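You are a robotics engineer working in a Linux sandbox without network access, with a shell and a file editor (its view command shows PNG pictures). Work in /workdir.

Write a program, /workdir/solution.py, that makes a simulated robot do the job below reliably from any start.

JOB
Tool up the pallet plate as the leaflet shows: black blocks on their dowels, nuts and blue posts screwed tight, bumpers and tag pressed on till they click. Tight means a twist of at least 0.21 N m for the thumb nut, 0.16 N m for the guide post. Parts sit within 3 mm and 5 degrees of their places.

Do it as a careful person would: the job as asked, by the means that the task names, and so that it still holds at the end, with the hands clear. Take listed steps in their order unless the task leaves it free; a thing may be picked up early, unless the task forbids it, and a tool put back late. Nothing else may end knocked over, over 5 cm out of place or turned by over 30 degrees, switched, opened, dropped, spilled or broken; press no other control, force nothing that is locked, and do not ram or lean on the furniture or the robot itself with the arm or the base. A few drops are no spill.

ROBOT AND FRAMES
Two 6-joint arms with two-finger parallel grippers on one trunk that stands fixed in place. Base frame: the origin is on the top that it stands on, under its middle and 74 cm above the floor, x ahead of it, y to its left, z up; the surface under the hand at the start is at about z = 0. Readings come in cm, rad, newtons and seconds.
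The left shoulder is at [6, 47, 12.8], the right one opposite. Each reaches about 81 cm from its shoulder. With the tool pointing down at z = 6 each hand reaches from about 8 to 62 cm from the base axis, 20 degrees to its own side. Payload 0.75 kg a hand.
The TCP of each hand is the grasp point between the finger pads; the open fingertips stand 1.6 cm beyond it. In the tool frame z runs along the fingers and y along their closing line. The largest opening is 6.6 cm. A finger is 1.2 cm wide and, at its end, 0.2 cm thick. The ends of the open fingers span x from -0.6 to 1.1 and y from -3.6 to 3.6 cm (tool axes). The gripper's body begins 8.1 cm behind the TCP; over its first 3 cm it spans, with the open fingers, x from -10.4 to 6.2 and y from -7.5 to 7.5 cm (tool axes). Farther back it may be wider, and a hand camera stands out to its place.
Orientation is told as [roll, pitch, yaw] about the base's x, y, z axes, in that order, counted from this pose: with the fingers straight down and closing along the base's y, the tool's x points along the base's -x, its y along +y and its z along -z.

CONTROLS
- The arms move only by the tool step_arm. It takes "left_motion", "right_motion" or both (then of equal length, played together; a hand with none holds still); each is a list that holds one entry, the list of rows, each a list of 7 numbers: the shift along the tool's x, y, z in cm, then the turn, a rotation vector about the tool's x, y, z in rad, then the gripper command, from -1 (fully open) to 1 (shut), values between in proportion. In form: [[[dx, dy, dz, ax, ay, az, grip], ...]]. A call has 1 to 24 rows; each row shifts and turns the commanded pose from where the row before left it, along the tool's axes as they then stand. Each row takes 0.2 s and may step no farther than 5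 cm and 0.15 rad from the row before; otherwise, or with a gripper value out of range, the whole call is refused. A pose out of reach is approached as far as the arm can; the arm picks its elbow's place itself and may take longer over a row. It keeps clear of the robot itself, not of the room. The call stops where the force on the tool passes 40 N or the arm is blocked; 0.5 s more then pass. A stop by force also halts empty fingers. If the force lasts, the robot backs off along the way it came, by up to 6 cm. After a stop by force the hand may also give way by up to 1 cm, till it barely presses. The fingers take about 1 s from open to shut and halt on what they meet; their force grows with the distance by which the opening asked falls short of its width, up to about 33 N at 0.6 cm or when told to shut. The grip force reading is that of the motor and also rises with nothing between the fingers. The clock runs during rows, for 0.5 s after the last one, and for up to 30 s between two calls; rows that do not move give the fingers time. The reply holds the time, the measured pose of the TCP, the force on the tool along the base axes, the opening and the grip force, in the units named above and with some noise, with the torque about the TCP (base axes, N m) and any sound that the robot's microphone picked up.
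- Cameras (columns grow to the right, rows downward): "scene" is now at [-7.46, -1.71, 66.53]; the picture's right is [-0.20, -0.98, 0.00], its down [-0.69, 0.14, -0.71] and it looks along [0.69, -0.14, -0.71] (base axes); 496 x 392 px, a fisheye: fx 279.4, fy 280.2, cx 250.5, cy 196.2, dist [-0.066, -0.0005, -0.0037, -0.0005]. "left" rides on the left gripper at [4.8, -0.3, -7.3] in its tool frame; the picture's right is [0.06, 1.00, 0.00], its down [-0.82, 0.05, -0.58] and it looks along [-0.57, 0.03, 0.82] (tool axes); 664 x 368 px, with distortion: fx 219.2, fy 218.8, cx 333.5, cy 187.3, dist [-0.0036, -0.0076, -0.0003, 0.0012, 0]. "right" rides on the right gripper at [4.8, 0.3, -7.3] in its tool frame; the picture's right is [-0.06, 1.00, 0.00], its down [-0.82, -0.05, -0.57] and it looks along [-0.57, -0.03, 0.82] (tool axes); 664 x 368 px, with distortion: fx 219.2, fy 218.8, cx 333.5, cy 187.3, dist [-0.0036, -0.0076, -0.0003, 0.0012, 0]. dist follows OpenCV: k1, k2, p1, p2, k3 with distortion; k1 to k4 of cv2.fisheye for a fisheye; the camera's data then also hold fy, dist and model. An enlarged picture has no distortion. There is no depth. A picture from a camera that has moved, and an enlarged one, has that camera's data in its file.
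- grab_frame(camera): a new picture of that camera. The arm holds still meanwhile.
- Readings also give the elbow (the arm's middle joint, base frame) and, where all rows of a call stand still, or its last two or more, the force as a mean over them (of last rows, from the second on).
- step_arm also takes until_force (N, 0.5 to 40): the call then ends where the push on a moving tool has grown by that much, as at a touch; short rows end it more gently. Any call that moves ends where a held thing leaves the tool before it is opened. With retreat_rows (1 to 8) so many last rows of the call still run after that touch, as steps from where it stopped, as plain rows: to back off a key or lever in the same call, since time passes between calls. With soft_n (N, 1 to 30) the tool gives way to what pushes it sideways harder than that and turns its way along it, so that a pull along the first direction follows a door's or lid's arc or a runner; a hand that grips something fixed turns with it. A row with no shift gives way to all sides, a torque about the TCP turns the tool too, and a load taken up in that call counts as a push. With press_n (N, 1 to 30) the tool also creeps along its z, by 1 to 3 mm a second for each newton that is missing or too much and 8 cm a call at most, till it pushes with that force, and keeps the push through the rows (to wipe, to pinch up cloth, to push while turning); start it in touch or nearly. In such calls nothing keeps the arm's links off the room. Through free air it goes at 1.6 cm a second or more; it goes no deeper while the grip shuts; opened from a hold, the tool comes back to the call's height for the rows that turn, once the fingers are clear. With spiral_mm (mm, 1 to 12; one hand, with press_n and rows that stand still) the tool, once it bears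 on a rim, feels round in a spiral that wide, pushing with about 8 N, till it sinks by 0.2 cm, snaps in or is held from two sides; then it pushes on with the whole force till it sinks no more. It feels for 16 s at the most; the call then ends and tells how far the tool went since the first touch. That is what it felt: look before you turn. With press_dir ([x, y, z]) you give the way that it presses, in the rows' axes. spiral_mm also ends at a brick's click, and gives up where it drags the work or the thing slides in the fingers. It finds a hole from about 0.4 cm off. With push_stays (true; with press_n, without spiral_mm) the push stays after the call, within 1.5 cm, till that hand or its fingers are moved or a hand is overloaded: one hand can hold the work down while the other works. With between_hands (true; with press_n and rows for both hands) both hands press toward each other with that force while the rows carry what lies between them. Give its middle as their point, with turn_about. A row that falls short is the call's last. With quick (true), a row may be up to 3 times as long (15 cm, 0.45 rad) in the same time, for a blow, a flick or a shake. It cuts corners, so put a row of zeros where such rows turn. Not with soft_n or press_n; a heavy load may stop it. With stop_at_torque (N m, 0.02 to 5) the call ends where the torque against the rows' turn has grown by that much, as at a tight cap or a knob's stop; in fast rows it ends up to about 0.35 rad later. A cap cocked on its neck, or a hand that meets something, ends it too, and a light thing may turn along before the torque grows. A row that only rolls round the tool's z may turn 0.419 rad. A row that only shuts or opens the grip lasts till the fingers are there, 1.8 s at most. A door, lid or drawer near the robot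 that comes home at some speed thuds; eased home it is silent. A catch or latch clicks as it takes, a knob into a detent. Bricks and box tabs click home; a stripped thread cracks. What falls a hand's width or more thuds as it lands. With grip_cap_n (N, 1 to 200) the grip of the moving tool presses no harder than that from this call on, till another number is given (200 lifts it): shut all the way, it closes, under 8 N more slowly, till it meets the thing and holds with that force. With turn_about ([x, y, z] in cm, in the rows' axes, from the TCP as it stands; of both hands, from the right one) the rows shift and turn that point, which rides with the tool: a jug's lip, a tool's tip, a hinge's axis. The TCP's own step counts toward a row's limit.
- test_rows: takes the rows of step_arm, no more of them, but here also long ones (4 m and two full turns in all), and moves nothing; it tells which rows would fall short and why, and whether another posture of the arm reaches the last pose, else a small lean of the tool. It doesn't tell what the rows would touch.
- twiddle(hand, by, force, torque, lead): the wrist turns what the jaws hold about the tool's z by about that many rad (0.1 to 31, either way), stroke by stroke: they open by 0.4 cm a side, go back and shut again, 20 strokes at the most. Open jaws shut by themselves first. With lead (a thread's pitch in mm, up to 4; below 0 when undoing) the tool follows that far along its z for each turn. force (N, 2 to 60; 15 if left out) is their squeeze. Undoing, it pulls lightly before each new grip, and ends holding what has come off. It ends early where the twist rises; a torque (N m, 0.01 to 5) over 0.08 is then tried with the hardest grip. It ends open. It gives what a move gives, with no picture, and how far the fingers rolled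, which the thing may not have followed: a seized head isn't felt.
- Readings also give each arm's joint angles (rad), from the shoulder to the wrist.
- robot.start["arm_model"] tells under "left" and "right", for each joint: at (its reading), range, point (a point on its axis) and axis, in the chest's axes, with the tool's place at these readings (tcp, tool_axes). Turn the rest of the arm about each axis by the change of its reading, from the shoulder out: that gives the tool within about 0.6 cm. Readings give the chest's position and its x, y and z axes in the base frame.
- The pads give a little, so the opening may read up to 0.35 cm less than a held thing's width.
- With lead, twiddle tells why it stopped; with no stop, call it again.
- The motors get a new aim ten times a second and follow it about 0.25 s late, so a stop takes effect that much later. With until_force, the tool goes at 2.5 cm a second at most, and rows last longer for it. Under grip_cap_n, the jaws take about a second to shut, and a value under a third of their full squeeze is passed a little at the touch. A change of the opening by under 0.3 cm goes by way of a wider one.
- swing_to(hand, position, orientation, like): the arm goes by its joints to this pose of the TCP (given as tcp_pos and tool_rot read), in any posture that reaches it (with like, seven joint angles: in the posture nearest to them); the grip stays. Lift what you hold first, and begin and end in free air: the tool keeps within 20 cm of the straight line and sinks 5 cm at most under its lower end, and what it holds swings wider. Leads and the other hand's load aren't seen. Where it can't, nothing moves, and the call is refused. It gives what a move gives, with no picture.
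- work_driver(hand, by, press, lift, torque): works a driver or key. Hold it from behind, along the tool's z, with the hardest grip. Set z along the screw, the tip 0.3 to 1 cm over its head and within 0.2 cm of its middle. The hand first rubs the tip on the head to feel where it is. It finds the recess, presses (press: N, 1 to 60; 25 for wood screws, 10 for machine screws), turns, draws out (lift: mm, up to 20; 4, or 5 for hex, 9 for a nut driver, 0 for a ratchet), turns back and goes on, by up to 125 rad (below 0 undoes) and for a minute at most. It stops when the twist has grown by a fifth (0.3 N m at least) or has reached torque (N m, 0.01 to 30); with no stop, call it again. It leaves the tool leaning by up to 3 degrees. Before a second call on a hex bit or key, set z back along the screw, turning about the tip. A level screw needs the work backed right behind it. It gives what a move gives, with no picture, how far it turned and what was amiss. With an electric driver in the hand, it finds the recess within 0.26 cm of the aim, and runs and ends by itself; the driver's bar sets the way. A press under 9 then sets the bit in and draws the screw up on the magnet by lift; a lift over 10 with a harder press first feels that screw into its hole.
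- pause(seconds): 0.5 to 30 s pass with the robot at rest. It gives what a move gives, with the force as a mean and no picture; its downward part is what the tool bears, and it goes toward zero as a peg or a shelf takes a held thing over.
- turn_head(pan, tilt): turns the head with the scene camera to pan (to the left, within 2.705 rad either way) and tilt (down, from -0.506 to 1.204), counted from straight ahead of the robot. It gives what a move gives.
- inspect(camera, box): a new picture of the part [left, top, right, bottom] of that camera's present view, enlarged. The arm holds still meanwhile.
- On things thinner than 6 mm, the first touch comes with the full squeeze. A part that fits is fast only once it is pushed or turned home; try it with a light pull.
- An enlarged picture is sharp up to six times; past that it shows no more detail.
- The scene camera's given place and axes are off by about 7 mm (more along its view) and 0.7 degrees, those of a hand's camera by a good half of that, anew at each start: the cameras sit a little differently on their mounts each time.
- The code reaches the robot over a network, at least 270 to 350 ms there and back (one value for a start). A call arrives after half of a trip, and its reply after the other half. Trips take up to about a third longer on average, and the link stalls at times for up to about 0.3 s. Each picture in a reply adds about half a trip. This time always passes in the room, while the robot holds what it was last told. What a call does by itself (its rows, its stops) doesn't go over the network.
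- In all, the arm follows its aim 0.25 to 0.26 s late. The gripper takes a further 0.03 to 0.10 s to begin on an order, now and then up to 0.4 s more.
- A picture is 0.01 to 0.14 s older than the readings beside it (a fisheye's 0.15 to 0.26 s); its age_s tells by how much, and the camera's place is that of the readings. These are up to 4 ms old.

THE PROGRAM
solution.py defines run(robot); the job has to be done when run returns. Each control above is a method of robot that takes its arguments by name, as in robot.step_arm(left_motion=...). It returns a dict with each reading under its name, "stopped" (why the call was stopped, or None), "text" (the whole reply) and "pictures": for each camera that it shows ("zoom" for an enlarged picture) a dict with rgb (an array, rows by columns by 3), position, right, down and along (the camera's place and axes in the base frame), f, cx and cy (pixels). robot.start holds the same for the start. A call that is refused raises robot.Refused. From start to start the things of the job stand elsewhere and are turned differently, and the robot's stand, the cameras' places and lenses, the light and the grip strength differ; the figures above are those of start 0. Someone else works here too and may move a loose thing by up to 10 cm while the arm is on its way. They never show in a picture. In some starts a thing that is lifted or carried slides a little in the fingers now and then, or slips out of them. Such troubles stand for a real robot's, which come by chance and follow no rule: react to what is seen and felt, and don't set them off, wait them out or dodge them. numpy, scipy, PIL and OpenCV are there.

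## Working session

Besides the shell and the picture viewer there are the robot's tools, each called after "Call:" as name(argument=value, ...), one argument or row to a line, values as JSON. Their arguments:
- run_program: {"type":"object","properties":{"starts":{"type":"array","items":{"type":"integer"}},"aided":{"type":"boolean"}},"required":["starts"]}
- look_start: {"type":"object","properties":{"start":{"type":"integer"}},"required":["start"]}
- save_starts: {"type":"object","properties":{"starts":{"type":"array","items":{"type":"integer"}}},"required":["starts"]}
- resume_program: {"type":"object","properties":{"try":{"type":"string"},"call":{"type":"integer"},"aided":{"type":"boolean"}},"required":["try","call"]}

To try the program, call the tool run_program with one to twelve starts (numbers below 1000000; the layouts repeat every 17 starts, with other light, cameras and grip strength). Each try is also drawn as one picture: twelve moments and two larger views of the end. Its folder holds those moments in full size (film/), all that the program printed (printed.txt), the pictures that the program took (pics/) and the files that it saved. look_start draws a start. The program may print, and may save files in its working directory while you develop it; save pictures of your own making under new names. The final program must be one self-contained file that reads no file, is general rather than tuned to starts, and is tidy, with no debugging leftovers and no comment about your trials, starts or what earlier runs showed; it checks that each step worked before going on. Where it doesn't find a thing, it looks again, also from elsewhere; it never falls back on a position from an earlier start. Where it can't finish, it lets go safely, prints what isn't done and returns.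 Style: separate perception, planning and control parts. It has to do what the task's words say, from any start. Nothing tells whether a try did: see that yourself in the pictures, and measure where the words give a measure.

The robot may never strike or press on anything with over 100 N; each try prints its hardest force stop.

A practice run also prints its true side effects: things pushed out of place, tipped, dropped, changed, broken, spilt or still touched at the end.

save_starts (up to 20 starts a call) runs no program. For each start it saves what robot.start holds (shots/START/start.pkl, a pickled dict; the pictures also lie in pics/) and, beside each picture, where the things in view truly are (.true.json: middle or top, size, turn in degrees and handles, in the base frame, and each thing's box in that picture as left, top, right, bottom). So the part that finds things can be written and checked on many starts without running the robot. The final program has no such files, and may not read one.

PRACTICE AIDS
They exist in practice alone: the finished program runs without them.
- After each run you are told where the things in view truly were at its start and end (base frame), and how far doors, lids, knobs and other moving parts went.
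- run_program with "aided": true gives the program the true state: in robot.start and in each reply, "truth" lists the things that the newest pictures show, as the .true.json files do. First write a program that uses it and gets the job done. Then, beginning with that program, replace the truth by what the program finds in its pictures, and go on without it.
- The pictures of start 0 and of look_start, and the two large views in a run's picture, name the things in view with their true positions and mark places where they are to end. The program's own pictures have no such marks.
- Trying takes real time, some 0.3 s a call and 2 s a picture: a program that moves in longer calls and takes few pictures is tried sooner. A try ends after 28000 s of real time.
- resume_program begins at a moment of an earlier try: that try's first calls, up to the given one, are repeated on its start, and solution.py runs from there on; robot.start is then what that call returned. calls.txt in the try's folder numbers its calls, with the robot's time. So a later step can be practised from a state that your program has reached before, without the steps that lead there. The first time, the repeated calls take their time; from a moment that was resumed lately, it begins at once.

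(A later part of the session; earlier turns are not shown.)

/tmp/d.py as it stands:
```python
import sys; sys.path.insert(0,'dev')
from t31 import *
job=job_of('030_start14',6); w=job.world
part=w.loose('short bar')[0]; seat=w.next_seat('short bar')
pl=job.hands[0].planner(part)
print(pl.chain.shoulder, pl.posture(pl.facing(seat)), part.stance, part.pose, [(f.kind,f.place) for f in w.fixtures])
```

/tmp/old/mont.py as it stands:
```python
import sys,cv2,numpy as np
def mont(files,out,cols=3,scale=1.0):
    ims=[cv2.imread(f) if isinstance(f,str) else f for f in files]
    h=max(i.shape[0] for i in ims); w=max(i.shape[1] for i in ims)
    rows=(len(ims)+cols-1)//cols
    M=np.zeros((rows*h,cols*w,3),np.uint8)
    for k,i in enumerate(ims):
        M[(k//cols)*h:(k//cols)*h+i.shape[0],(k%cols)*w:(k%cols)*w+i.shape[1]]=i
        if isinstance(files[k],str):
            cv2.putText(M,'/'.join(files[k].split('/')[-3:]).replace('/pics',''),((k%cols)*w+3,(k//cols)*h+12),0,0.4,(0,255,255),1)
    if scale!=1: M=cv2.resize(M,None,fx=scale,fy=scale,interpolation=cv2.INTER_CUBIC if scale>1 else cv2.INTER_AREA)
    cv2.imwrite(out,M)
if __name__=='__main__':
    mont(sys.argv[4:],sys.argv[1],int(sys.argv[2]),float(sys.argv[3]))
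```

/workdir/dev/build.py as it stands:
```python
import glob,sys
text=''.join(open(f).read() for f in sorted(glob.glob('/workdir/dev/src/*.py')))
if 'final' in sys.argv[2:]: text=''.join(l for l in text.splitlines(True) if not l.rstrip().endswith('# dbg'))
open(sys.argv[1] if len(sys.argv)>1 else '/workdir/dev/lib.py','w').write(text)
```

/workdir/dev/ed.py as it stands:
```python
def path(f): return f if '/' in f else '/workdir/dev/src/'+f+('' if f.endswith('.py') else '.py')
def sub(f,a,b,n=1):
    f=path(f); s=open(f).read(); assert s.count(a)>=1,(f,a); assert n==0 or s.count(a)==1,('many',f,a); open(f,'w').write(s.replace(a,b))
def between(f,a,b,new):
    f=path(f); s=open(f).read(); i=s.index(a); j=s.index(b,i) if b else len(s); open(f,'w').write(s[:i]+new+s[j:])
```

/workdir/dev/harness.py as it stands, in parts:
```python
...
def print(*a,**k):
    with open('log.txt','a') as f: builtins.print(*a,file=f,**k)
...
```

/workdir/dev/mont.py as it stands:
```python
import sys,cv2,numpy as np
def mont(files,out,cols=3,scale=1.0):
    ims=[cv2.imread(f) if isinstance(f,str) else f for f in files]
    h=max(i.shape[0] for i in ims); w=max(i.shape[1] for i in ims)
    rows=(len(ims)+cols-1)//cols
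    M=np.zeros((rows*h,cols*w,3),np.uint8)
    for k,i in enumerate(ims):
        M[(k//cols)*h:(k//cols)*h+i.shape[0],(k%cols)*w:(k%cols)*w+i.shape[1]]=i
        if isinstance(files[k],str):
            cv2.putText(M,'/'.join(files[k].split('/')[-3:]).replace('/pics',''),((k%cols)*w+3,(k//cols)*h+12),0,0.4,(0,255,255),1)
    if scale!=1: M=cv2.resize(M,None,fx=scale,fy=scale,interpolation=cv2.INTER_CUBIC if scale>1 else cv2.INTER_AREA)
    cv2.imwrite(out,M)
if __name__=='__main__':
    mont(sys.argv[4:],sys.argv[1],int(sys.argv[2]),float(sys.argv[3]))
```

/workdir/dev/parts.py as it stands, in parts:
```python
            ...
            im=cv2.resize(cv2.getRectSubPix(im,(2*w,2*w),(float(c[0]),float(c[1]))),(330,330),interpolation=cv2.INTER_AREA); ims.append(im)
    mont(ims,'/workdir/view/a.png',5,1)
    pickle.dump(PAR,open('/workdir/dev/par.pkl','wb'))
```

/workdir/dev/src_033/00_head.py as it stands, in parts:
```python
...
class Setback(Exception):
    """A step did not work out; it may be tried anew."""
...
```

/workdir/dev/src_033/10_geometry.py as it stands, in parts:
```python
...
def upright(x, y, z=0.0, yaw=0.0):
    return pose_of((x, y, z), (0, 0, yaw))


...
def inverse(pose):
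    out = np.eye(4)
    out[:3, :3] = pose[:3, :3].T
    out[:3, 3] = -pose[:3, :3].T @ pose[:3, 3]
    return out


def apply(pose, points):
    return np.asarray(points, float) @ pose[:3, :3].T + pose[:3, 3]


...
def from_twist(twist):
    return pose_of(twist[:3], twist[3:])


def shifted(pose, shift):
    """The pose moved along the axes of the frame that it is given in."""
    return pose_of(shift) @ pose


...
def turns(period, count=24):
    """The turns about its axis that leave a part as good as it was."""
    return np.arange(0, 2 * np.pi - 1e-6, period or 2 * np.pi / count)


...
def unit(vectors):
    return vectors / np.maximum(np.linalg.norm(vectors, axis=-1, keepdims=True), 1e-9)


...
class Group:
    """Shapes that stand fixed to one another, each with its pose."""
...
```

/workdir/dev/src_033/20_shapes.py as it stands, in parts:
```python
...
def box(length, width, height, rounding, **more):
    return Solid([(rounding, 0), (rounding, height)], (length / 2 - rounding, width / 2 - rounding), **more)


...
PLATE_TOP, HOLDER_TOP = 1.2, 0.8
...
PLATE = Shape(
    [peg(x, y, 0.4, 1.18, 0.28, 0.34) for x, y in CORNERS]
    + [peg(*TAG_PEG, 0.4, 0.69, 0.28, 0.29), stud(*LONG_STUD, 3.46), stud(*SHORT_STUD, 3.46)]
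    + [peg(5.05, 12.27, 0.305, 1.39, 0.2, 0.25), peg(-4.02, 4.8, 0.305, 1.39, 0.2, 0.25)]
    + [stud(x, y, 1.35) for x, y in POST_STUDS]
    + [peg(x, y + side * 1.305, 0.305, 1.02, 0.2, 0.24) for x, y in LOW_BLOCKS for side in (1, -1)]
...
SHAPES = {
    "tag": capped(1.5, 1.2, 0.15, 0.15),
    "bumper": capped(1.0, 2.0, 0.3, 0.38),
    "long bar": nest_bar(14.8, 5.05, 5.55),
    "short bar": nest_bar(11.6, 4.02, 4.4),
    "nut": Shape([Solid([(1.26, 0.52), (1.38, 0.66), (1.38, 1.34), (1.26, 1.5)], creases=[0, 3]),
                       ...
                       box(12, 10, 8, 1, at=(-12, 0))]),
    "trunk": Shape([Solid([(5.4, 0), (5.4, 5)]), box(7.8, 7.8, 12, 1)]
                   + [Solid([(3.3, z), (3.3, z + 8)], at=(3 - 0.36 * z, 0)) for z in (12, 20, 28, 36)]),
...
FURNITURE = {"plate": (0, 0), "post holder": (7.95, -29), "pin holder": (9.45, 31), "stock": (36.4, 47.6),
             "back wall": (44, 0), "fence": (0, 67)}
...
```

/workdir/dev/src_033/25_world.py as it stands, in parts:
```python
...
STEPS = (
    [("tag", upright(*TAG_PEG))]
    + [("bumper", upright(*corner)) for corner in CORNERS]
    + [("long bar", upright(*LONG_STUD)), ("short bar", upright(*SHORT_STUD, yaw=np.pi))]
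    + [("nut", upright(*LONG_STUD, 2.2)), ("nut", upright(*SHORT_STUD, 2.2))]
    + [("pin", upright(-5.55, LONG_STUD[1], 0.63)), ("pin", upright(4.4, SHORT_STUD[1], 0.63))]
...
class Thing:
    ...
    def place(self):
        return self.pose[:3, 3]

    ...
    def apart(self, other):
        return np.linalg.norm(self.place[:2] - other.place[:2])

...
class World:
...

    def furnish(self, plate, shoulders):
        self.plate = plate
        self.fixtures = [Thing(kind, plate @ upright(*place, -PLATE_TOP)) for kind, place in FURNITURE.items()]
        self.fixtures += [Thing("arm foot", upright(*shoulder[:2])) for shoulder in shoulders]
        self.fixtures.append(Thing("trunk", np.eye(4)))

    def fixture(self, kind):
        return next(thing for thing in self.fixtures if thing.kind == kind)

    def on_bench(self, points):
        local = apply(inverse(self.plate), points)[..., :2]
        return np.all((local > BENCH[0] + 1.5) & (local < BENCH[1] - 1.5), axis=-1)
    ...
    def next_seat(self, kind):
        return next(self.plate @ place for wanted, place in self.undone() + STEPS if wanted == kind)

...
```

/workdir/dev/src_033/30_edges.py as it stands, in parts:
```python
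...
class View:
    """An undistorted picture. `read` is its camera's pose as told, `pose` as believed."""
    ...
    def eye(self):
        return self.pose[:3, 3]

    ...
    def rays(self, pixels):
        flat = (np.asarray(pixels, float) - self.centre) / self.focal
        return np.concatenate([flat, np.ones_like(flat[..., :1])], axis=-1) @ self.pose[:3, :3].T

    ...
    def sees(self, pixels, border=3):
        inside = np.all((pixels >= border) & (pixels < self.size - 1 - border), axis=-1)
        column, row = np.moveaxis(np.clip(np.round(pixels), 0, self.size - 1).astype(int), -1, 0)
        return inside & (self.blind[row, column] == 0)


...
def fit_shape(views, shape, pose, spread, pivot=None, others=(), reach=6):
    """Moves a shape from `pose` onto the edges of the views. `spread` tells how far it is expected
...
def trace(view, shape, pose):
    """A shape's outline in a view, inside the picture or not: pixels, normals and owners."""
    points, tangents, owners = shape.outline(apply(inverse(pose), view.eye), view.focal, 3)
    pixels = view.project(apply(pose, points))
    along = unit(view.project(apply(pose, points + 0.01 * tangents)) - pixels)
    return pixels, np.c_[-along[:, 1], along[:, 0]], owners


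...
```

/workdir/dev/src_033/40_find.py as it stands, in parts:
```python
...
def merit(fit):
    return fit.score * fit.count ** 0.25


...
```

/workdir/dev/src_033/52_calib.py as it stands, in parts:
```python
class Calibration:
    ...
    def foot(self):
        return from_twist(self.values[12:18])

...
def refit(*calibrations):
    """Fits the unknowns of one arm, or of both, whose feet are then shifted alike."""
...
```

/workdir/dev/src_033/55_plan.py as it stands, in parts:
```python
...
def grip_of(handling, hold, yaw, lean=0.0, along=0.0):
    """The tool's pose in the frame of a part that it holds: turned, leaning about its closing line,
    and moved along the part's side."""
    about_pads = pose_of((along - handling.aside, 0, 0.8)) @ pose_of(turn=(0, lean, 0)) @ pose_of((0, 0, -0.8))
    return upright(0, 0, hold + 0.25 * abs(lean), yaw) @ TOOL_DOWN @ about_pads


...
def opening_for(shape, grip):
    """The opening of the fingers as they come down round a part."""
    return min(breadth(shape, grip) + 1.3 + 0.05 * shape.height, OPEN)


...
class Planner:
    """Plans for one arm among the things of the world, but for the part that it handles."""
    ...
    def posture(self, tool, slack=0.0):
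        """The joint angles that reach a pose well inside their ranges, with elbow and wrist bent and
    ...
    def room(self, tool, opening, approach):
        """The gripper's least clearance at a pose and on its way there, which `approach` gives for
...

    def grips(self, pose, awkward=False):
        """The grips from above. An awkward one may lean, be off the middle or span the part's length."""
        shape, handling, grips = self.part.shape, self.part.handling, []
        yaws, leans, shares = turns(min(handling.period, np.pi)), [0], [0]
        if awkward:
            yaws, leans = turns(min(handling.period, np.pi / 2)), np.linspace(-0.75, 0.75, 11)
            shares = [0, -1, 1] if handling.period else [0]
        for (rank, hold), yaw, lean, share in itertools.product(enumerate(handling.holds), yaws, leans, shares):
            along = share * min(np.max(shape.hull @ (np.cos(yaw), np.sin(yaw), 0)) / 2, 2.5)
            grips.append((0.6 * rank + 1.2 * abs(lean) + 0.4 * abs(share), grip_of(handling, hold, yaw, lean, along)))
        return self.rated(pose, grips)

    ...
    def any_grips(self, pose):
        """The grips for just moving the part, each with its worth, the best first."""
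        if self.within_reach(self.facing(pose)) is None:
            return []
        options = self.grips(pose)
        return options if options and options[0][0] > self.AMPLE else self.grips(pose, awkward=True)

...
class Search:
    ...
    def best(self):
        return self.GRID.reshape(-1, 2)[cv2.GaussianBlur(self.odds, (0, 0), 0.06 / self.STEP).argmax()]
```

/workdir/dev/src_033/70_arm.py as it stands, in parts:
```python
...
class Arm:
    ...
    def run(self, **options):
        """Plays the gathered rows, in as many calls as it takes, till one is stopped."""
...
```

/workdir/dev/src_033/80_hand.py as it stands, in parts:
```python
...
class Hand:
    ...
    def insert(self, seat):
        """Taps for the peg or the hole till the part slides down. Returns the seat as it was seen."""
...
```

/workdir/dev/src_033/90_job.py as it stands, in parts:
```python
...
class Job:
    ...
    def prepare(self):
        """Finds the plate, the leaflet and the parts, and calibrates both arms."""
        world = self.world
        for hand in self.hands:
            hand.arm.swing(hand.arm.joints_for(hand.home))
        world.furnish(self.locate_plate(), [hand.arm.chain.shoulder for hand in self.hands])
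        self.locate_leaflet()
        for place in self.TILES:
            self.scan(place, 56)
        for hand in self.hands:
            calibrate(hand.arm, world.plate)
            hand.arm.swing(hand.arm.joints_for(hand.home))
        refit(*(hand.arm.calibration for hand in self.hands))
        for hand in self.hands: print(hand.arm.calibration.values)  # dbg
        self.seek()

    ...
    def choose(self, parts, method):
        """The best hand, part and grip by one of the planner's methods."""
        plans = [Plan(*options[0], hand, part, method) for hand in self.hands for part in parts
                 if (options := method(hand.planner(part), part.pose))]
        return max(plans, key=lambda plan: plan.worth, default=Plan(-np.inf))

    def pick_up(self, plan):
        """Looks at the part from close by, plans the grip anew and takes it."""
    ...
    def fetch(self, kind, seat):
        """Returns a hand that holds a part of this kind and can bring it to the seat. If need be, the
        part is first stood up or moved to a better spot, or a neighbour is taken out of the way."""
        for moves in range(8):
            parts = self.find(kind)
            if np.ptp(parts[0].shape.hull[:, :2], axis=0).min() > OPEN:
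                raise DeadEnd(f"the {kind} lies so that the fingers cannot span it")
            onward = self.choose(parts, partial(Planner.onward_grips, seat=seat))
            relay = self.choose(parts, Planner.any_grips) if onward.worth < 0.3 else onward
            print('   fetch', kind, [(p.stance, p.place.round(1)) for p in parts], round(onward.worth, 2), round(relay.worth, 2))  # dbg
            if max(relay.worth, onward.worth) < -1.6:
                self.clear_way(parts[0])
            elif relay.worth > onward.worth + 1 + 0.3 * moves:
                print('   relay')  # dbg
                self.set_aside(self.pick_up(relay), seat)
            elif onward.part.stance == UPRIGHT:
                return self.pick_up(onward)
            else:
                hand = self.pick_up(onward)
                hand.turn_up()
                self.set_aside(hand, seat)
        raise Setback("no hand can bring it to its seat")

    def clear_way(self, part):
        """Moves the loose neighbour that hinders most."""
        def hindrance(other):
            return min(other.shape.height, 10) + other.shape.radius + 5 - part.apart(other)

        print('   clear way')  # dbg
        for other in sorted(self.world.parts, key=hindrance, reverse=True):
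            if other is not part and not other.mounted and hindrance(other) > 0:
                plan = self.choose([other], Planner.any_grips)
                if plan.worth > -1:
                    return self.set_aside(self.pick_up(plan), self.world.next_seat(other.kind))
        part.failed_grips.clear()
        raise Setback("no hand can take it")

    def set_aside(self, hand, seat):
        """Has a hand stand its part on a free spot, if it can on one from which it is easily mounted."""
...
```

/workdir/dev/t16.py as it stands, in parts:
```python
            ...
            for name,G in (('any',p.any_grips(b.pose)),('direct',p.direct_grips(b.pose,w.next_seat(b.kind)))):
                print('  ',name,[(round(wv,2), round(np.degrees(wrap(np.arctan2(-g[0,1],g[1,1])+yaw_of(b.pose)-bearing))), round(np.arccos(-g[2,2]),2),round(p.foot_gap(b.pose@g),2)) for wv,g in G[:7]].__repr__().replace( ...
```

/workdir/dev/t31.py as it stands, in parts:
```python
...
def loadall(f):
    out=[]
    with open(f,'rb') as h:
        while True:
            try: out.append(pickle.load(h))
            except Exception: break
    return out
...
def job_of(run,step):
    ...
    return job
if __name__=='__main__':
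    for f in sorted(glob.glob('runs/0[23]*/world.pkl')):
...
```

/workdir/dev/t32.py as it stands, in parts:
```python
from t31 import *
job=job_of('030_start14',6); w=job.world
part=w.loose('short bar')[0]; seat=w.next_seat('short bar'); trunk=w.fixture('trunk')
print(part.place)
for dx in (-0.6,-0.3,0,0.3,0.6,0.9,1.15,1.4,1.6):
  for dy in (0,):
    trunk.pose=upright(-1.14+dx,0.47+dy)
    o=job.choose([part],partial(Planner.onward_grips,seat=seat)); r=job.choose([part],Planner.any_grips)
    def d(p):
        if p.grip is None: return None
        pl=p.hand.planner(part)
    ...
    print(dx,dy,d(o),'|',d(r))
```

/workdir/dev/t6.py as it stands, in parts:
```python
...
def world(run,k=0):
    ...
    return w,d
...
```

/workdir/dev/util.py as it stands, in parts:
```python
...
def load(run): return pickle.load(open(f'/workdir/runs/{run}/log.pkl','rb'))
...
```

```bash
cd /workdir && cat >> /tmp/d.py <<'EOF'
print(len(pl.grips(part.pose)), len(pl.grips(part.pose,True)))
for sh in (-2.5,0,2.5):
  for lean in (-0.6,-0.3,0,0.3,0.6):
    for yaw in (0,np.pi):
        g=grip_of(part.handling,2.1,yaw,lean,sh); t=part.pose@g
        print(sh,lean,round(yaw),round(pl.room(t,opening_for(part.shape,g),pl.backed_off),2),pl.posture(t) is not None,end=' | ')
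    print()
print([(p.kind,p.place) for p in w.parts if p.apart(part)<15])
EOF
python3 /tmp/d.py | tail -18
```

```text
 [ 0.    0.    0.    1.  ]] [('plate', array([28.43, -4.4 ,  0.  ])), ('post holder', array([ 36.51, -33.37,   0.  ])), ('pin holder', array([37.75, 26.64,  0.  ])), ('stock', array([64.63, 43.35,  0.  ])), ('back wall', array([72.43, -4.21,  0.  ])), ('fence', array([28.15, 62.6 ,  0.  ])), ('arm foot', array([ 5.97, 47.01,  0.  ])), ('arm foot', array([  6.01, -46.99,   0.  ])), ('trunk', array([0., 0., 0.])), ('leaflet', array([52.15,  4.16, 13.79])), ('leaflet stand', array([44.39,  4.27,  0.  ]))]
0 2
-2.5 -0.6 0 -2.01 False | -2.5 -0.6 3 -1.09 False | 
-2.5 -0.3 0 -2.55 False | -2.5 -0.3 3 -2.48 True | 
-2.5 0 0 -1.8 False | -2.5 0 3 -1.8 True | 
-2.5 0.3 0 -0.14 False | -2.5 0.3 3 -2.13 True | 
-2.5 0.6 0 0.37 False | -2.5 0.6 3 -2.63 True | 
0 -0.6 0 -1.55 False | 0 -0.6 3 -0.65 False | 
0 -0.3 0 -2.05 False | 0 -0.3 3 -1.75 True | 
0 0 0 -1.8 False | 0 0 3 -1.8 True | 
0 0.3 0 -1.63 False | 0 0.3 3 -2.05 True | 
0 0.6 0 -0.63 False | 0 0.6 3 -2.44 True | 
2.5 -0.6 0 -0.75 False | 2.5 -0.6 3 0.4 False | 
2.5 -0.3 0 -1.91 False | 2.5 -0.3 3 -0.14 True | 
2.5 0 0 -1.8 False | 2.5 0 3 -1.8 True | 
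2.5 0.3 0 -2.37 False | 2.5 0.3 3 -2.43 True | 
2.5 0.6 0 -0.87 False | 2.5 0.6 3 -2.05 True | 
[('tag', array([20.49, -4.17,  1.2 ])), ('short bar', array([8.47, 3.25, 0.  ]))]
```

```bash
cd /workdir && for d in 021_start14 030_start14; do awk '/^== short/{p=1} /^== nut/{p=0} p' runs/$d/log.txt | grep -E "held|grasp|tap|plan" | cut -c1-150; done; grep -n "STRAIGHTEST" dev/src/*.py | head; grep -n "bar" dev/src/20_shapes.py; cat > dev/t33.py <<'EOF'
from t31 import *
runs={}
for f in sorted(glob.glob('runs/0[23]*/world.pkl')):
    ds=loadall(f); run=f.split('/')[1]
    if ds and len(ds[0]['cal'][0])==20 and len(ds[0]['parts'])>=16 and int(run[:3])>=21: runs[int(run.split('start')[1])%17]=run
cals=[loadall(f)[0]['cal'] for f in glob.glob('runs/02[3-9]*/world.pkl') if loadall(f)]
cals=[c for c in cals if np.any(c[1])]
rng=np.random.default_rng(0)
for layout in sorted(runs):
    if len(sys.argv)>1 and str(layout) not in sys.argv[1:]: continue
    job=job_of(runs[layout],0); w=job.world; P=w.plate
    true=upright(min((24.55,29.55),key=lambda x:abs(x-P[0,3])),5*round(P[1,3]/5),PLATE_TOP); O=P@inverse(true)
    own=[(f,f.pose) for f in w.fixtures if f.kind in ('trunk','arm foot')]
    out=[]
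    for part in list(w.parts):
        if part.kind=='post': continue
        keep=w.parts; w.parts=[part]; worths=[]
        for k in range(6):
            cal=cals[rng.integers(len(cals))]; e=rng.normal(0,0.3,2)
            for h,v in zip(job.hands,cal):
                v=v.copy(); v[12:14]=O[:2,3]+e; h.arm.calibration.values=v
            for f,p in own: f.pose=shifted(p,(*(O[:2,3]+e),0))
            worths.append(job.choose([part],Planner.any_grips).worth)
            if k==0 and worths[0]>0.5: break
        w.parts=keep
        if min(worths)<0: out.append((part.kind,part.place[:2].round(1),np.sort(worths)))
    print(layout,out,flush=True)
EOF
time python3 dev/t33.py | sed 's/np.float64//g; s/array//g'
```

```text
   plan left short bar [ 8.4  3.3 -0.1] -1.24 None
   plan left short bar [8.5 3.2 0. ] -1.07 (np.float64(-1.14), array([-2.75,  0.  ,  2.11,  0.  , -0.6 ,  0.  ]))
  #76 held short bar score 0.64 n 386 moved [ 0.6 -0.8 -2.3] [ 4.7 -0.8 -0.6]
     grasp [-1.005  0.044  3.501] [-36.1  -0.1] 4.39
  #77 held short bar score 0.65 n 354 moved [-0.1  0.4 -0.3] [ 0.3  0.  -0.2]
     grasp [-0.955  0.035  3.503] [-36.3  -0.1] 4.39
   plan left short bar [12.3  3.9  0. ] 1.06 (np.float64(1.15), array([0.2, 0. , 2.1, 0. , 0. , 0. ]))
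  #81 held short bar score 0.77 n 198 moved [ 0.1 -0.  -0.2] [-0.3 -0.1 -0.2]
     grasp [0.216 0.011 2.094] [0.1 0.2] 4.38
  #82 held short bar score 0.84 n 199 moved [ 0.1 -0.1  0.2] [ 0.1 -0.1 -0.3]
     grasp [0.228 0.016 2.077] [-0.1  0.3] 4.38
  #85 held short bar score 0.71 n 198 moved [-0.3  0.1 -0.4] [-0.   0.7  0.1]
     grasp [0.199 0.011 2.112] [0.7 0.3] 4.35
   tap 0 aim [0. 0.] 0.0 touch [-0.3  0.3] at [-0.6  0.3 -0.9]
   plan left short bar [8.5 3.2 0.1] -1.67 -1.73 [-2.54  0.    2.14  0.   -0.3   0.  ] barred 0
  #70 held short bar score 0.73 n 342 moved [0.3 0.2 0.3] [ 0.  -0.2 -0.3]
     grasp [-1.855  0.029  2.695] [-16.7   0.4] 4.39
  #71 held short bar score 0.68 n 340 moved [ 0.1 -0.1 -0.2] [-0.2  0.1  0.1]
     grasp [-1.844  0.037  2.713] [-16.6   0.2] 4.39
  #74 held short bar score 0.60 n 346 moved [-0. -0. -0.] [-0.  0. -0.]
     grasp [-1.847  0.04   2.716] [-16.6   0.2] 4.39
   tap 0 aim [0. 0.] 0.0 touch [-0.1 -0.8] at [-0.1 -0.8  0.6]
dev/src/50_kin.py:11:    STRAIGHTEST = 0.5
dev/src/55_plan.py:112:        bent = min(joints[2], joints[4]) > chain.STRAIGHTEST - slack
dev/src/80_hand.py:59:        if self.arm.goal[4] > Chain.STRAIGHTEST:
29:def nest_bar(length, dowel_hole, pin_hole):
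58:    "long bar": nest_bar(14.8, 5.05, 5.55),
59:    "short bar": nest_bar(11.6, 4.02, 4.4),
0 [('low block', ([ 20. , -52.7]), ([-0.52, -0.44, -0.1 , -0.01,  0.18,  0.22]))]
1 []
2 []
3 []
4 []
5 []
6 []
7 [('tall block', ([  3. , -30.7]), ([-0.25, -0.04, -0.03,  0.01,  0.03,  0.24]))]
8 [('nut', ([11.3, 36.8]), ([-1.29, -1.07, -0.95, -0.82, -0.77, -0.75]))]
9 [('low block', ([  8.4, -33.7]), ([-0.64, -0.59, -0.47, -0.19, -0.14, -0.04]))]
10 []
11 []
12 []
13 []
14 [('short bar', ([8.5, 3.2]), ([ -inf,  -inf, -1.87, -1.8 , -1.77, -1.31]))]
15 []
16 [('long bar', ([42. , 14.9]), ([-0.21, -0.21, -0.21, -0.2 , -0.2 , -0.2 ]))]
real	2m1.902s
user	2m1.870s
sys	0m0.088s
```

```bash
cd /workdir && ls runs/033_start116/pics | head -24 | tr '\n' ' '; cat runs/033_start116/pics/386_zoom.json; cat > dev/t34.py <<'EOF'
from t31 import *
import json
def V(f):
    j=json.load(open(f.replace('.png','.json'))); j=j.get('camera',j); j['rgb']=cv2.imread(f)[:,:,::-1].copy(); return View(j)
def draw(v,things,scale=2):
    img=cv2.resize(v.rgb[:,:,::-1].copy(),None,fx=scale,fy=scale,interpolation=cv2.INTER_CUBIC)
    img=(255*(img/255.)**0.6).astype(np.uint8)
    for shape,pose in things:
        px,_,_=trace(v,shape,pose)
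        for p in px[v.sees(px)]: cv2.circle(img,tuple(int(x) for x in np.round((p+.5)*scale-.5)),1,(0,255,0),-1)
    return img
if __name__=='__main__':
    plate=upright(29.55,-5,1.2); bar=upright(9.5,2.7,0,np.radians(100)); tall=upright(10.2,-14.4,0,np.radians(105))
    ims=[]
    for n in (382,386):
        v=V(f'runs/033_start116/pics/{n}_zoom.png')
        G=Group([(PLATE,plate),(SHAPES['short bar'],bar),(SHAPES['tall block'],tall),(SHAPES['long bar'],plate@STEPS[5][1]),(SHAPES['tag'],plate@STEPS[0][1])])
        rng=np.random.default_rng(0); best=None
        for k in range(60):
            g=v.pose@from_twist(np.r_[0,0,0,rng.normal(0,0.05,3)])@inverse(v.pose)
            fit=fit_shape([v],G,g,np.r_[[1.5]*3,[0.06]*3],v.pose,reach=14)
            if best is None or merit(fit)>merit(best): best=fit
        print(best.score,best.count); v.pose=inverse(best.pose)@v.pose; print(v.eye)
        np.save(f'/tmp/pose{n}.npy',v.pose)
        ims.append(draw(v,[(G,np.eye(4)),(SHAPES['trunk'],np.eye(4))]))
    cv2.imwrite('view/a.png',np.vstack(ims))
EOF
python3 dev/t34.py
```

```text
000_left.json 000_left.png 000_right.json 000_right.png 000_scene.json 000_scene.png 005_zoom.json 005_zoom.png 007_zoom.json 007_zoom.png 009_zoom.json 009_zoom.png 012_zoom.json 012_zoom.png 014_zoom.json 014_zoom.png 017_zoom.json 017_zoom.png 019_zoom.json 019_zoom.png 022_zoom.json 022_zoom.png 024_zoom.json 024_zoom.png {"position": [12.08, -21.2, 22.02], "right": [-0.9776, -0.2079, -0.0326], "down": [-0.1904, 0.8082, 0.5573], "along": [-0.0896, 0.551, -0.8297], "f": 251.8, "cx": 336.5, "cy": 232.4, "age_s": 0.039}0.6365058404656145 661
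[11.01 -5.61 21.52]
0.4156394334974714 860
[ 12.33 -22.25  22.33]
```

View /workdir/view/a.png

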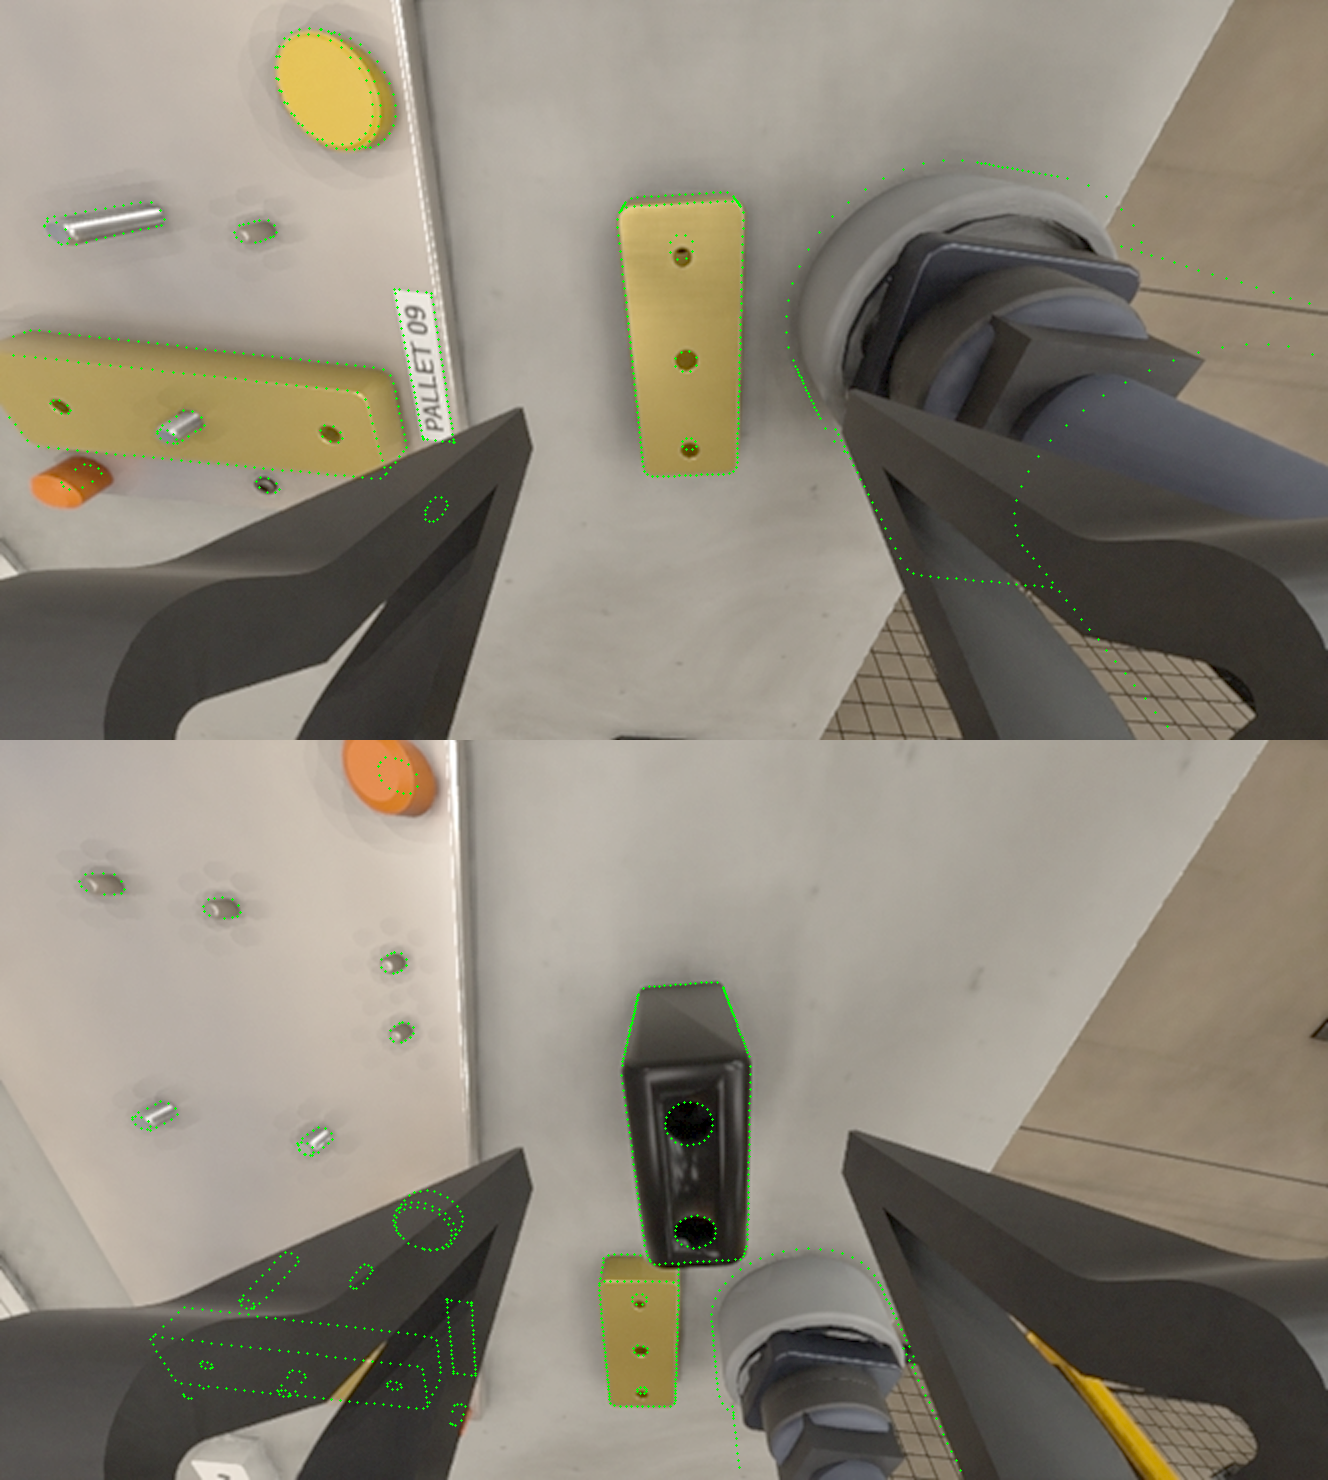

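```bash
cd /workdir && cat > /tmp/e.py <<'EOF'
import sys; sys.path.insert(0,'dev')
from t34 import *
vs=[]
for n in (382,386):
    v=V(f'runs/033_start116/pics/{n}_zoom.png'); v.pose=np.load(f'/tmp/pose{n}.npy'); vs.append(v)
def tri(a,b):
    A=[];B=[]
    for v,p in zip(vs,(np.array(a)/2,(np.array(b)-(0,740))/2)):
        r=unit(v.rays(p)); M=np.eye(3)-np.outer(r,r); A.append(M); B.append(M@v.eye)
    x,res,*_=np.linalg.lstsq(np.vstack(A),np.concatenate(B),rcond=None); return x,np.sqrt(res)
for name,a,b in (('plate corner +x',(922,246),(768,1353)),('plate corner -x',(1136,274),(896,1358)),('block top +x',(1030,333),(785,1457)),('block top -x',(1203,360),(905,1458)),('block low +x',(995,315),(783,1428))):
    print(name,tri(a,b))
v=vs[1]; c=cv2.resize(v.rgb[230:370,330:490,::-1].copy(),None,fx=6,fy=6,interpolation=cv2.INTER_CUBIC); c=(255*(c/255.)**0.5).astype(np.uint8)
cv2.imwrite('view/b.png',c)
EOF
python3 /tmp/e.py; python3 - <<'EOF'
import glob,json,numpy as np
out=[]
for f in glob.glob('/workdir/runs/033_start*/pics/*_zoom.json'):
    j=json.load(open(f))
    if j['position'][2]>50: continue
    R=np.array([j['right'],j['down'],j['along']]); ok=[]
    for z in (6,12,18):
        l=R@(np.array([0,0,z])-j['position'])
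        u=j['f']*l[:2]/l[2]+(j['cx'],j['cy']); ok.append(l[2]>0 and 20<u[0]<644 and 5<u[1]<365)
    if sum(ok)>=2: out.append((sum(ok),f[14:],j['position']))
for o in sorted(out,reverse=True)[:12]: print(o)
EOF
```

```text
plate corner +x (array([ 3.78, -3.34,  6.38]), array([0.14]))
plate corner -x (array([-3.3 , -3.27,  5.65]), array([0.18]))
block top +x (array([ 3.54, -2.79, 11.39]), array([0.39]))
block top -x (array([-2.13, -2.32, 10.37]), array([0.11]))
block low +x (array([ 3.37, -2.67,  9.95]), array([0.3]))
(np.int64(2), '033_start121/pics/032_zoom.json', [22.0, 22.68, 24.08])
(np.int64(2), '033_start119/pics/506_zoom.json', [12.72, -10.5, 21.13])
(np.int64(2), '033_start119/pics/238_zoom.json', [5.09, -18.47, 23.91])
(np.int64(2), '033_start119/pics/220_zoom.json', [12.02, -20.55, 25.27])
(np.int64(2), '033_start119/pics/217_zoom.json', [11.78, -23.58, 25.5])
(np.int64(2), '033_start119/pics/208_zoom.json', [11.63, -26.59, 25.48])
(np.int64(2), '033_start119/pics/206_zoom.json', [14.38, -23.29, 25.11])
(np.int64(2), '033_start119/pics/204_zoom.json', [11.4, -29.42, 25.05])
(np.int64(2), '033_start119/pics/199_zoom.json', [14.05, -25.97, 25.16])
(np.int64(2), '033_start119/pics/192_zoom.json', [13.66, -29.28, 25.43])
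(np.int64(2), '033_start118/pics/899_zoom.json', [11.97, -7.11, 21.9])
(np.int64(2), '033_start118/pics/1102_zoom.json', [12.13, -7.41, 21.88])
```

```bash
cd /workdir && python3 - <<'EOF'
import sys; sys.path.insert(0,'dev')
from ed import *
sub('20_shapes','''box(7.8, 7.8, 12, 1)]''','''box(7.8, 7.8, 9, 1), box(7, 6.4, 12, 0.3, at=(0.4, 0))]''')
between('55_plan','''    def grips(self, pose, awkward=False):''','''        for (rank, hold), yaw''','''    def grips(self, pose, awkward=False, farthest=1.0):
        """The grips from above. An awkward one may lean, span the part's length, or be off its
        middle by up to `farthest` steps of at most a quarter of that length."""
        shape, handling, grips = self.part.shape, self.part.handling, []
        yaws, leans, shares = turns(min(handling.period, np.pi)), [0], [0]
        if awkward:
            yaws, leans = turns(min(handling.period, np.pi / 2)), np.linspace(-0.75, 0.75, 11)
            shares = sorted({0, -1, 1, -farthest, farthest}, key=abs) if handling.period else [0]
''')
sub('55_plan','0.4 * abs(share), grip_of','0.4 * share ** 2, grip_of')
sub('55_plan','''        return options if options and options[0][0] > self.AMPLE else self.grips(pose, awkward=True)''','''        return options if options and options[0][0] > self.AMPLE else self.grips(pose, awkward=True, farthest=1.55)''')
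sub('25_world','''    def furnish(self, plate, shoulders):
        self.plate = plate
        self.fixtures = [Thing(kind, plate @ upright(*place, -PLATE_TOP)) for kind, place in FURNITURE.items()]
        self.fixtures += [Thing("arm foot", upright(*shoulder[:2])) for shoulder in shoulders]
        self.fixtures.append(Thing("trunk", np.eye(4)))
''','''    def furnish(self, plate, shoulders):
        self.plate = plate
        self.fixtures = [Thing(kind, plate @ upright(*place, -PLATE_TOP)) for kind, place in FURNITURE.items()]
        self.place_robot(shoulders)

    def place_robot(self, shoulders, middle=(0, 0)):
        """Notes where the robot's trunk and the feet of its arms stand."""
        self.fixtures = [thing for thing in self.fixtures if thing.kind not in ("trunk", "arm foot")]
        self.fixtures += [Thing("arm foot", upright(*shoulder[:2])) for shoulder in shoulders]
        self.fixtures.append(Thing("trunk", upright(*middle[:2])))
''')
sub('90_job','''        refit(*(hand.arm.calibration for hand in self.hands))
''','''        calibrations = [hand.arm.calibration for hand in self.hands]
        refit(*calibrations)
        world.place_robot([apply(each.foot, each.chain.shoulder) for each in calibrations],
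                          np.mean([each.foot[:3, 3] for each in calibrations], axis=0))
''')
sub('90_job','''            if max(relay.worth, onward.worth) < -1.6:
                self.clear_way(parts[0])
            elif relay.worth''','''            if max(relay.worth, onward.worth) < -1.6 and self.clear_way(parts[0]):
                continue
            if relay.part is None and onward.part is None:
                raise Setback("no hand can take it")
            if relay.worth''')
sub('90_job','''"""Moves the loose neighbour that hinders most."""''','''"""Moves the loose neighbour that hinders most. Returns whether there was one to move."""''')
sub('90_job','''                    return self.set_aside(self.pick_up(plan), self.world.next_seat(other.kind))
        part.failed_grips.clear()
        raise Setback("no hand can take it")
''','''                    self.set_aside(self.pick_up(plan), self.world.next_seat(other.kind))
                    return True
        return False
''')
EOF
python3 dev/build.py; python3 dev/t32.py | sed 's/np.float64//g; s/array//g'; sed -i 's/for k in range(6)/for k in range(6 if len(sys.argv)==1 else 16)/' dev/t33.py;  python3 dev/t33.py 14 | sed 's/np.float64//g; s/array//g'
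```

```text
[8.47 3.25 0.  ]
-0.6 0 ('left', (-0.54), ([ 2.54, -0.  ,  2.14,  0.47, -0.  ,  3.11]), 'room', (0.45)) | ('left', (-0.26), ([ 3.91, -0.  ,  2.14,  0.47, -0.  ,  3.11]), 'room', (1.07))
-0.3 0 ('left', (-0.76), ([ 2.54, -0.  ,  2.14,  0.47, -0.  ,  3.11]), 'room', (0.32)) | ('left', (-0.48), ([ 3.91, -0.  ,  2.14,  0.47, -0.  ,  3.11]), 'room', (0.85))
0 0 ('left', (-1.24), ([ 2.54, -0.  ,  2.94,  0.47, -0.  ,  3.11]), 'room', (0.27)) | ('left', (-0.65), ([ 3.91, -0.  ,  2.14,  0.47, -0.  ,  3.11]), 'room', (0.69))
0.3 0 ('left', (-1.48), ([ 2.54, -0.  ,  2.94,  0.47, -0.  ,  3.11]), 'room', (0.14)) | ('left', (-0.77), ([ 3.91, -0.  ,  2.14,  0.47, -0.  ,  3.11]), 'room', (0.57))
0.6 0 ('left', (-1.72), ([ 2.54, -0.  ,  2.14,  0.47, -0.  ,  3.11]), 'room', (-0.17)) | ('left', (-0.93), ([ 3.91, -0.  ,  2.14,  0.47, -0.  ,  3.11]), 'room', (0.41))
0.9 0 None | ('left', (-1.11), ([ 3.91, -0.  ,  2.14,  0.47, -0.  ,  3.11]), 'room', (0.31))
1.15 0 None | ('left', (-1.12), ([ 3.91, -0.  ,  2.14,  0.47, -0.  ,  3.11]), 'room', (0.31))
1.4 0 ('left', (-2.15), ([ 2.54, -0.  ,  2.94,  0.47, -0.  ,  3.11]), 'room', (-0.19)) | ('left', (-1.61), ([ 3.91, -0.  ,  2.14,  0.47, -0.  ,  3.11]), 'room', (0.06))
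1.6 0 ('left', (-2.13), ([ 2.54, -0.  ,  2.94,  0.47, -0.  ,  3.11]), 'room', (-0.18)) | ('left', (-1.74), ([ 3.91, -0.  ,  2.14,  0.47, -0.  ,  3.11]), 'room', (-0.0))
14 [('short bar', ([8.5, 3.2]), ([-1.45, -1.19, -1.15, -1.09, -1.08, -0.89, -0.79, -0.77, -0.75, -0.66, -0.59, -0.52, -0.44, -0.43, -0.3 , -0.22]))]
```

```bash
cd /workdir/runs/033_start118/pics && python3 - <<'EOF'
import glob,json
fs=sorted(glob.glob('*_zoom.json'),key=lambda f:int(f.split('_')[0]))
print(' '.join(f"{f.split('_')[0]}:{[round(x) for x in json.load(open(f))['position']]}".replace(' ','') for f in fs if 860<int(f.split('_')[0])<1290))
EOF
```

```text
863:[25,-7,17] 871:[24,-7,17] 878:[25,-7,17] 885:[25,-7,17] 890:[12,-5,16] 899:[12,-7,22] 900:[12,-7,22] 903:[12,-5,22] 912:[12,-5,17] 915:[27,-13,19] 917:[27,-13,19] 918:[27,-13,19] 926:[25,-7,17] 934:[25,-7,17] 941:[25,-7,17] 948:[25,-7,17] 951:[27,-11,18] 953:[27,-11,18] 954:[27,-11,18] 962:[25,-7,17] 969:[25,-7,17] 977:[25,-7,17] 984:[25,-7,17] 987:[28,-13,20] 989:[28,-13,20] 990:[28,-13,20] 997:[25,-7,17] 1004:[24,-7,17] 1011:[25,-7,17] 1018:[25,-7,17] 1021:[30,-11,19] 1023:[30,-11,19] 1024:[30,-11,19] 1031:[24,-7,17] 1039:[25,-7,17] 1046:[25,-7,17] 1054:[25,-7,17] 1057:[27,-1,21] 1059:[27,-1,21] 1060:[27,-1,21] 1067:[25,-7,17] 1074:[25,-7,17] 1081:[25,-7,17] 1088:[25,-7,17] 1093:[12,-5,16] 1102:[12,-7,22] 1103:[12,-7,22] 1106:[12,-5,22] 1115:[12,-5,17] 1117:[27,-13,18] 1119:[27,-13,18] 1120:[27,-13,18] 1128:[25,-7,17] 1136:[25,-7,17] 1143:[25,-7,17] 1150:[25,-7,17] 1153:[25,-13,18] 1155:[25,-13,18] 1156:[25,-13,18] 1165:[24,-7,17] 1173:[25,-7,17] 1181:[25,-7,17] 1189:[24,-7,17] 1192:[23,-13,19] 1194:[23,-13,19] 1195:[23,-13,19] 1203:[25,-7,17] 1211:[25,-7,17] 1218:[25,-7,17] 1229:[25,-7,16] 1233:[25,-7,23] 1235:[34,-34,26] 1236:[34,-34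,26] 1239:[35,-31,26] 1248:[35,-32,19] 1251:[30,0,20] 1253:[30,0,20] 1254:[30,0,20] 1264:[28,-1,18] 1279:[37,4,17] 1284:[32,-25,26] 1285:[32,-25,26] 1288:[34,-23,26]
```

```bash
cd /workdir/runs/033_start118/pics && python3 /workdir/dev/mont.py /workdir/view/a.png 3 0.8 915_zoom.png 917_zoom.png 918_zoom.png 926_zoom.png 1059_zoom.png 1060_zoom.png 1194_zoom.png 1218_zoom.png 1229_zoom.png
```

```text
(no output)
```

View /workdir/view/a.png

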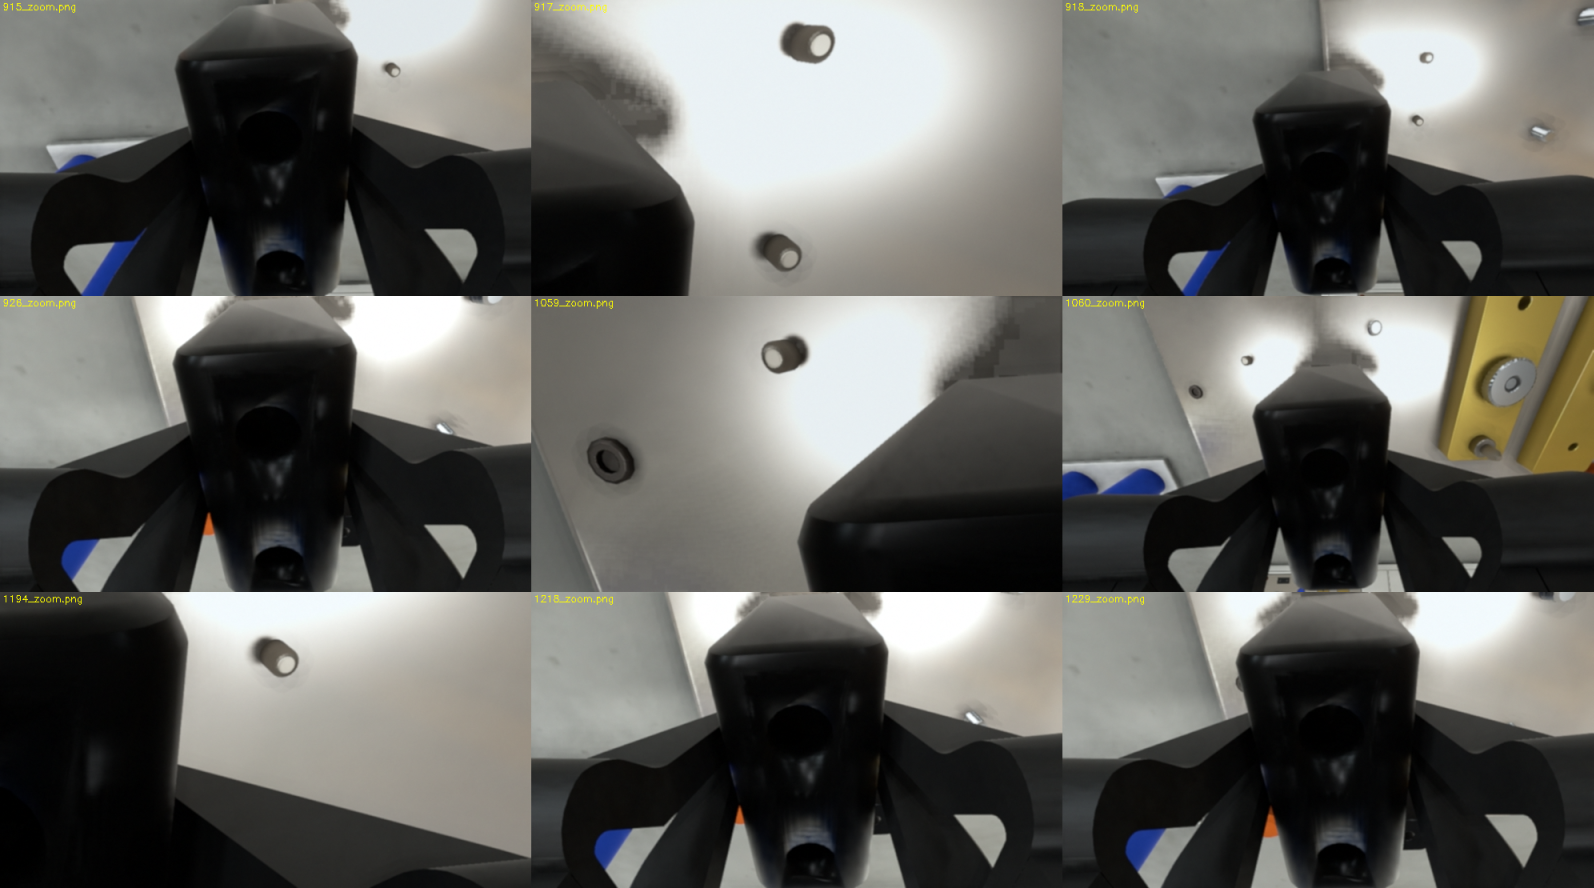

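```bash
cd /workdir/runs/033_start110/pics && python3 - <<'EOF'
import glob,json
fs=sorted(glob.glob('*_zoom.json'),key=lambda f:int(f.split('_')[0]))
print(' '.join(f"{f.split('_')[0]}:{[round(x) for x in json.load(open(f))['position']]}".replace(' ','') for f in fs if 400<int(f.split('_')[0])<680))
EOF
cat /workdir/dev/t17.py; cat /workdir/dev/e17.py | head -30
```

```text
404:[42,37,12] 406:[24,6,16] 408:[24,6,16] 409:[24,6,16] 428:[29,0,11] 431:[29,0,15] 436:[0,-6,22] 437:[0,-6,22] 440:[1,-5,13] 449:[1,-5,12] 454:[26,6,16] 456:[26,6,16] 457:[26,6,16] 468:[28,4,13] 571:[24,12,13] 574:[24,12,17] 576:[17,9,19] 581:[22,14,21] 582:[22,14,21] 585:[22,11,17] 593:[22,11,13] 609:[23,2,13] 613:[11,33,22] 614:[11,33,22] 617:[11,34,14] 627:[11,35,13] 629:[6,-10,12] 642:[1,-6,21] 643:[1,-6,21] 646:[3,-7,13] 656:[3,-6,12] 659:[27,-1,16] 661:[27,-1,16] 662:[27,-1,16] 672:[29,-2,13]
import sys; sys.path.insert(0,'dev')
from util import *
import pickle
run,name=sys.argv[1:3]; f=open(f'runs/{run}/calls.pkl','rb'); last=None; n=-1
while True:
    try: c=pickle.load(f); n+=1
    except Exception: break
    t=c[2].get('truth') or []
    t=t['things'] if isinstance(t,dict) else t
    for th in t:
        if name in th['name']:
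            key=str(th.get('centre'))
            if key!=last or len(sys.argv)>3: print(n,c[0],c[1].get('camera'),c[2].get('t'),{k:v for k,v in th.items() if k not in('name','handles')})
            last=key
# the job's own loop, with a setback raised now and then between two strokes of screwing
_regrip=Hand.regrip; _count=[0]
def regrip(h):
    _count[0]+=1
    if _count[0] in _robot[2]:
        print('INDUCED'); raise Setback('induced')
    return _regrip(h)
Hand.regrip=regrip
def run(robot):
    robot=Rec(robot); _robot.append(robot); c0=_time.process_time()
    g=np.random.default_rng(int(abs(robot.start['right_tcp_pos'][0]*1000+robot.start['left_tcp_pos'][1]*777)))
    try:
        job=Job(robot); _robot.append(job); _robot.append(list(g.integers(1,30,1)) if g.random()<0.6 else [])
        job.work(); job.finish(); undone=job.world.undone(); print('UNDONE',[k for k,_ in undone],'t',robot.t,'cpu',round(_time.process_time()-c0))
    except Exception: print(traceback.format_exc())
```

```bash
cd /workdir/runs/033_start110/pics && python3 /workdir/dev/mont.py /workdir/view/a.png 3 0.8 468_zoom.png 571_zoom.png 574_zoom.png 576_zoom.png 585_zoom.png 609_zoom.png
```

```text
(no output)
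```

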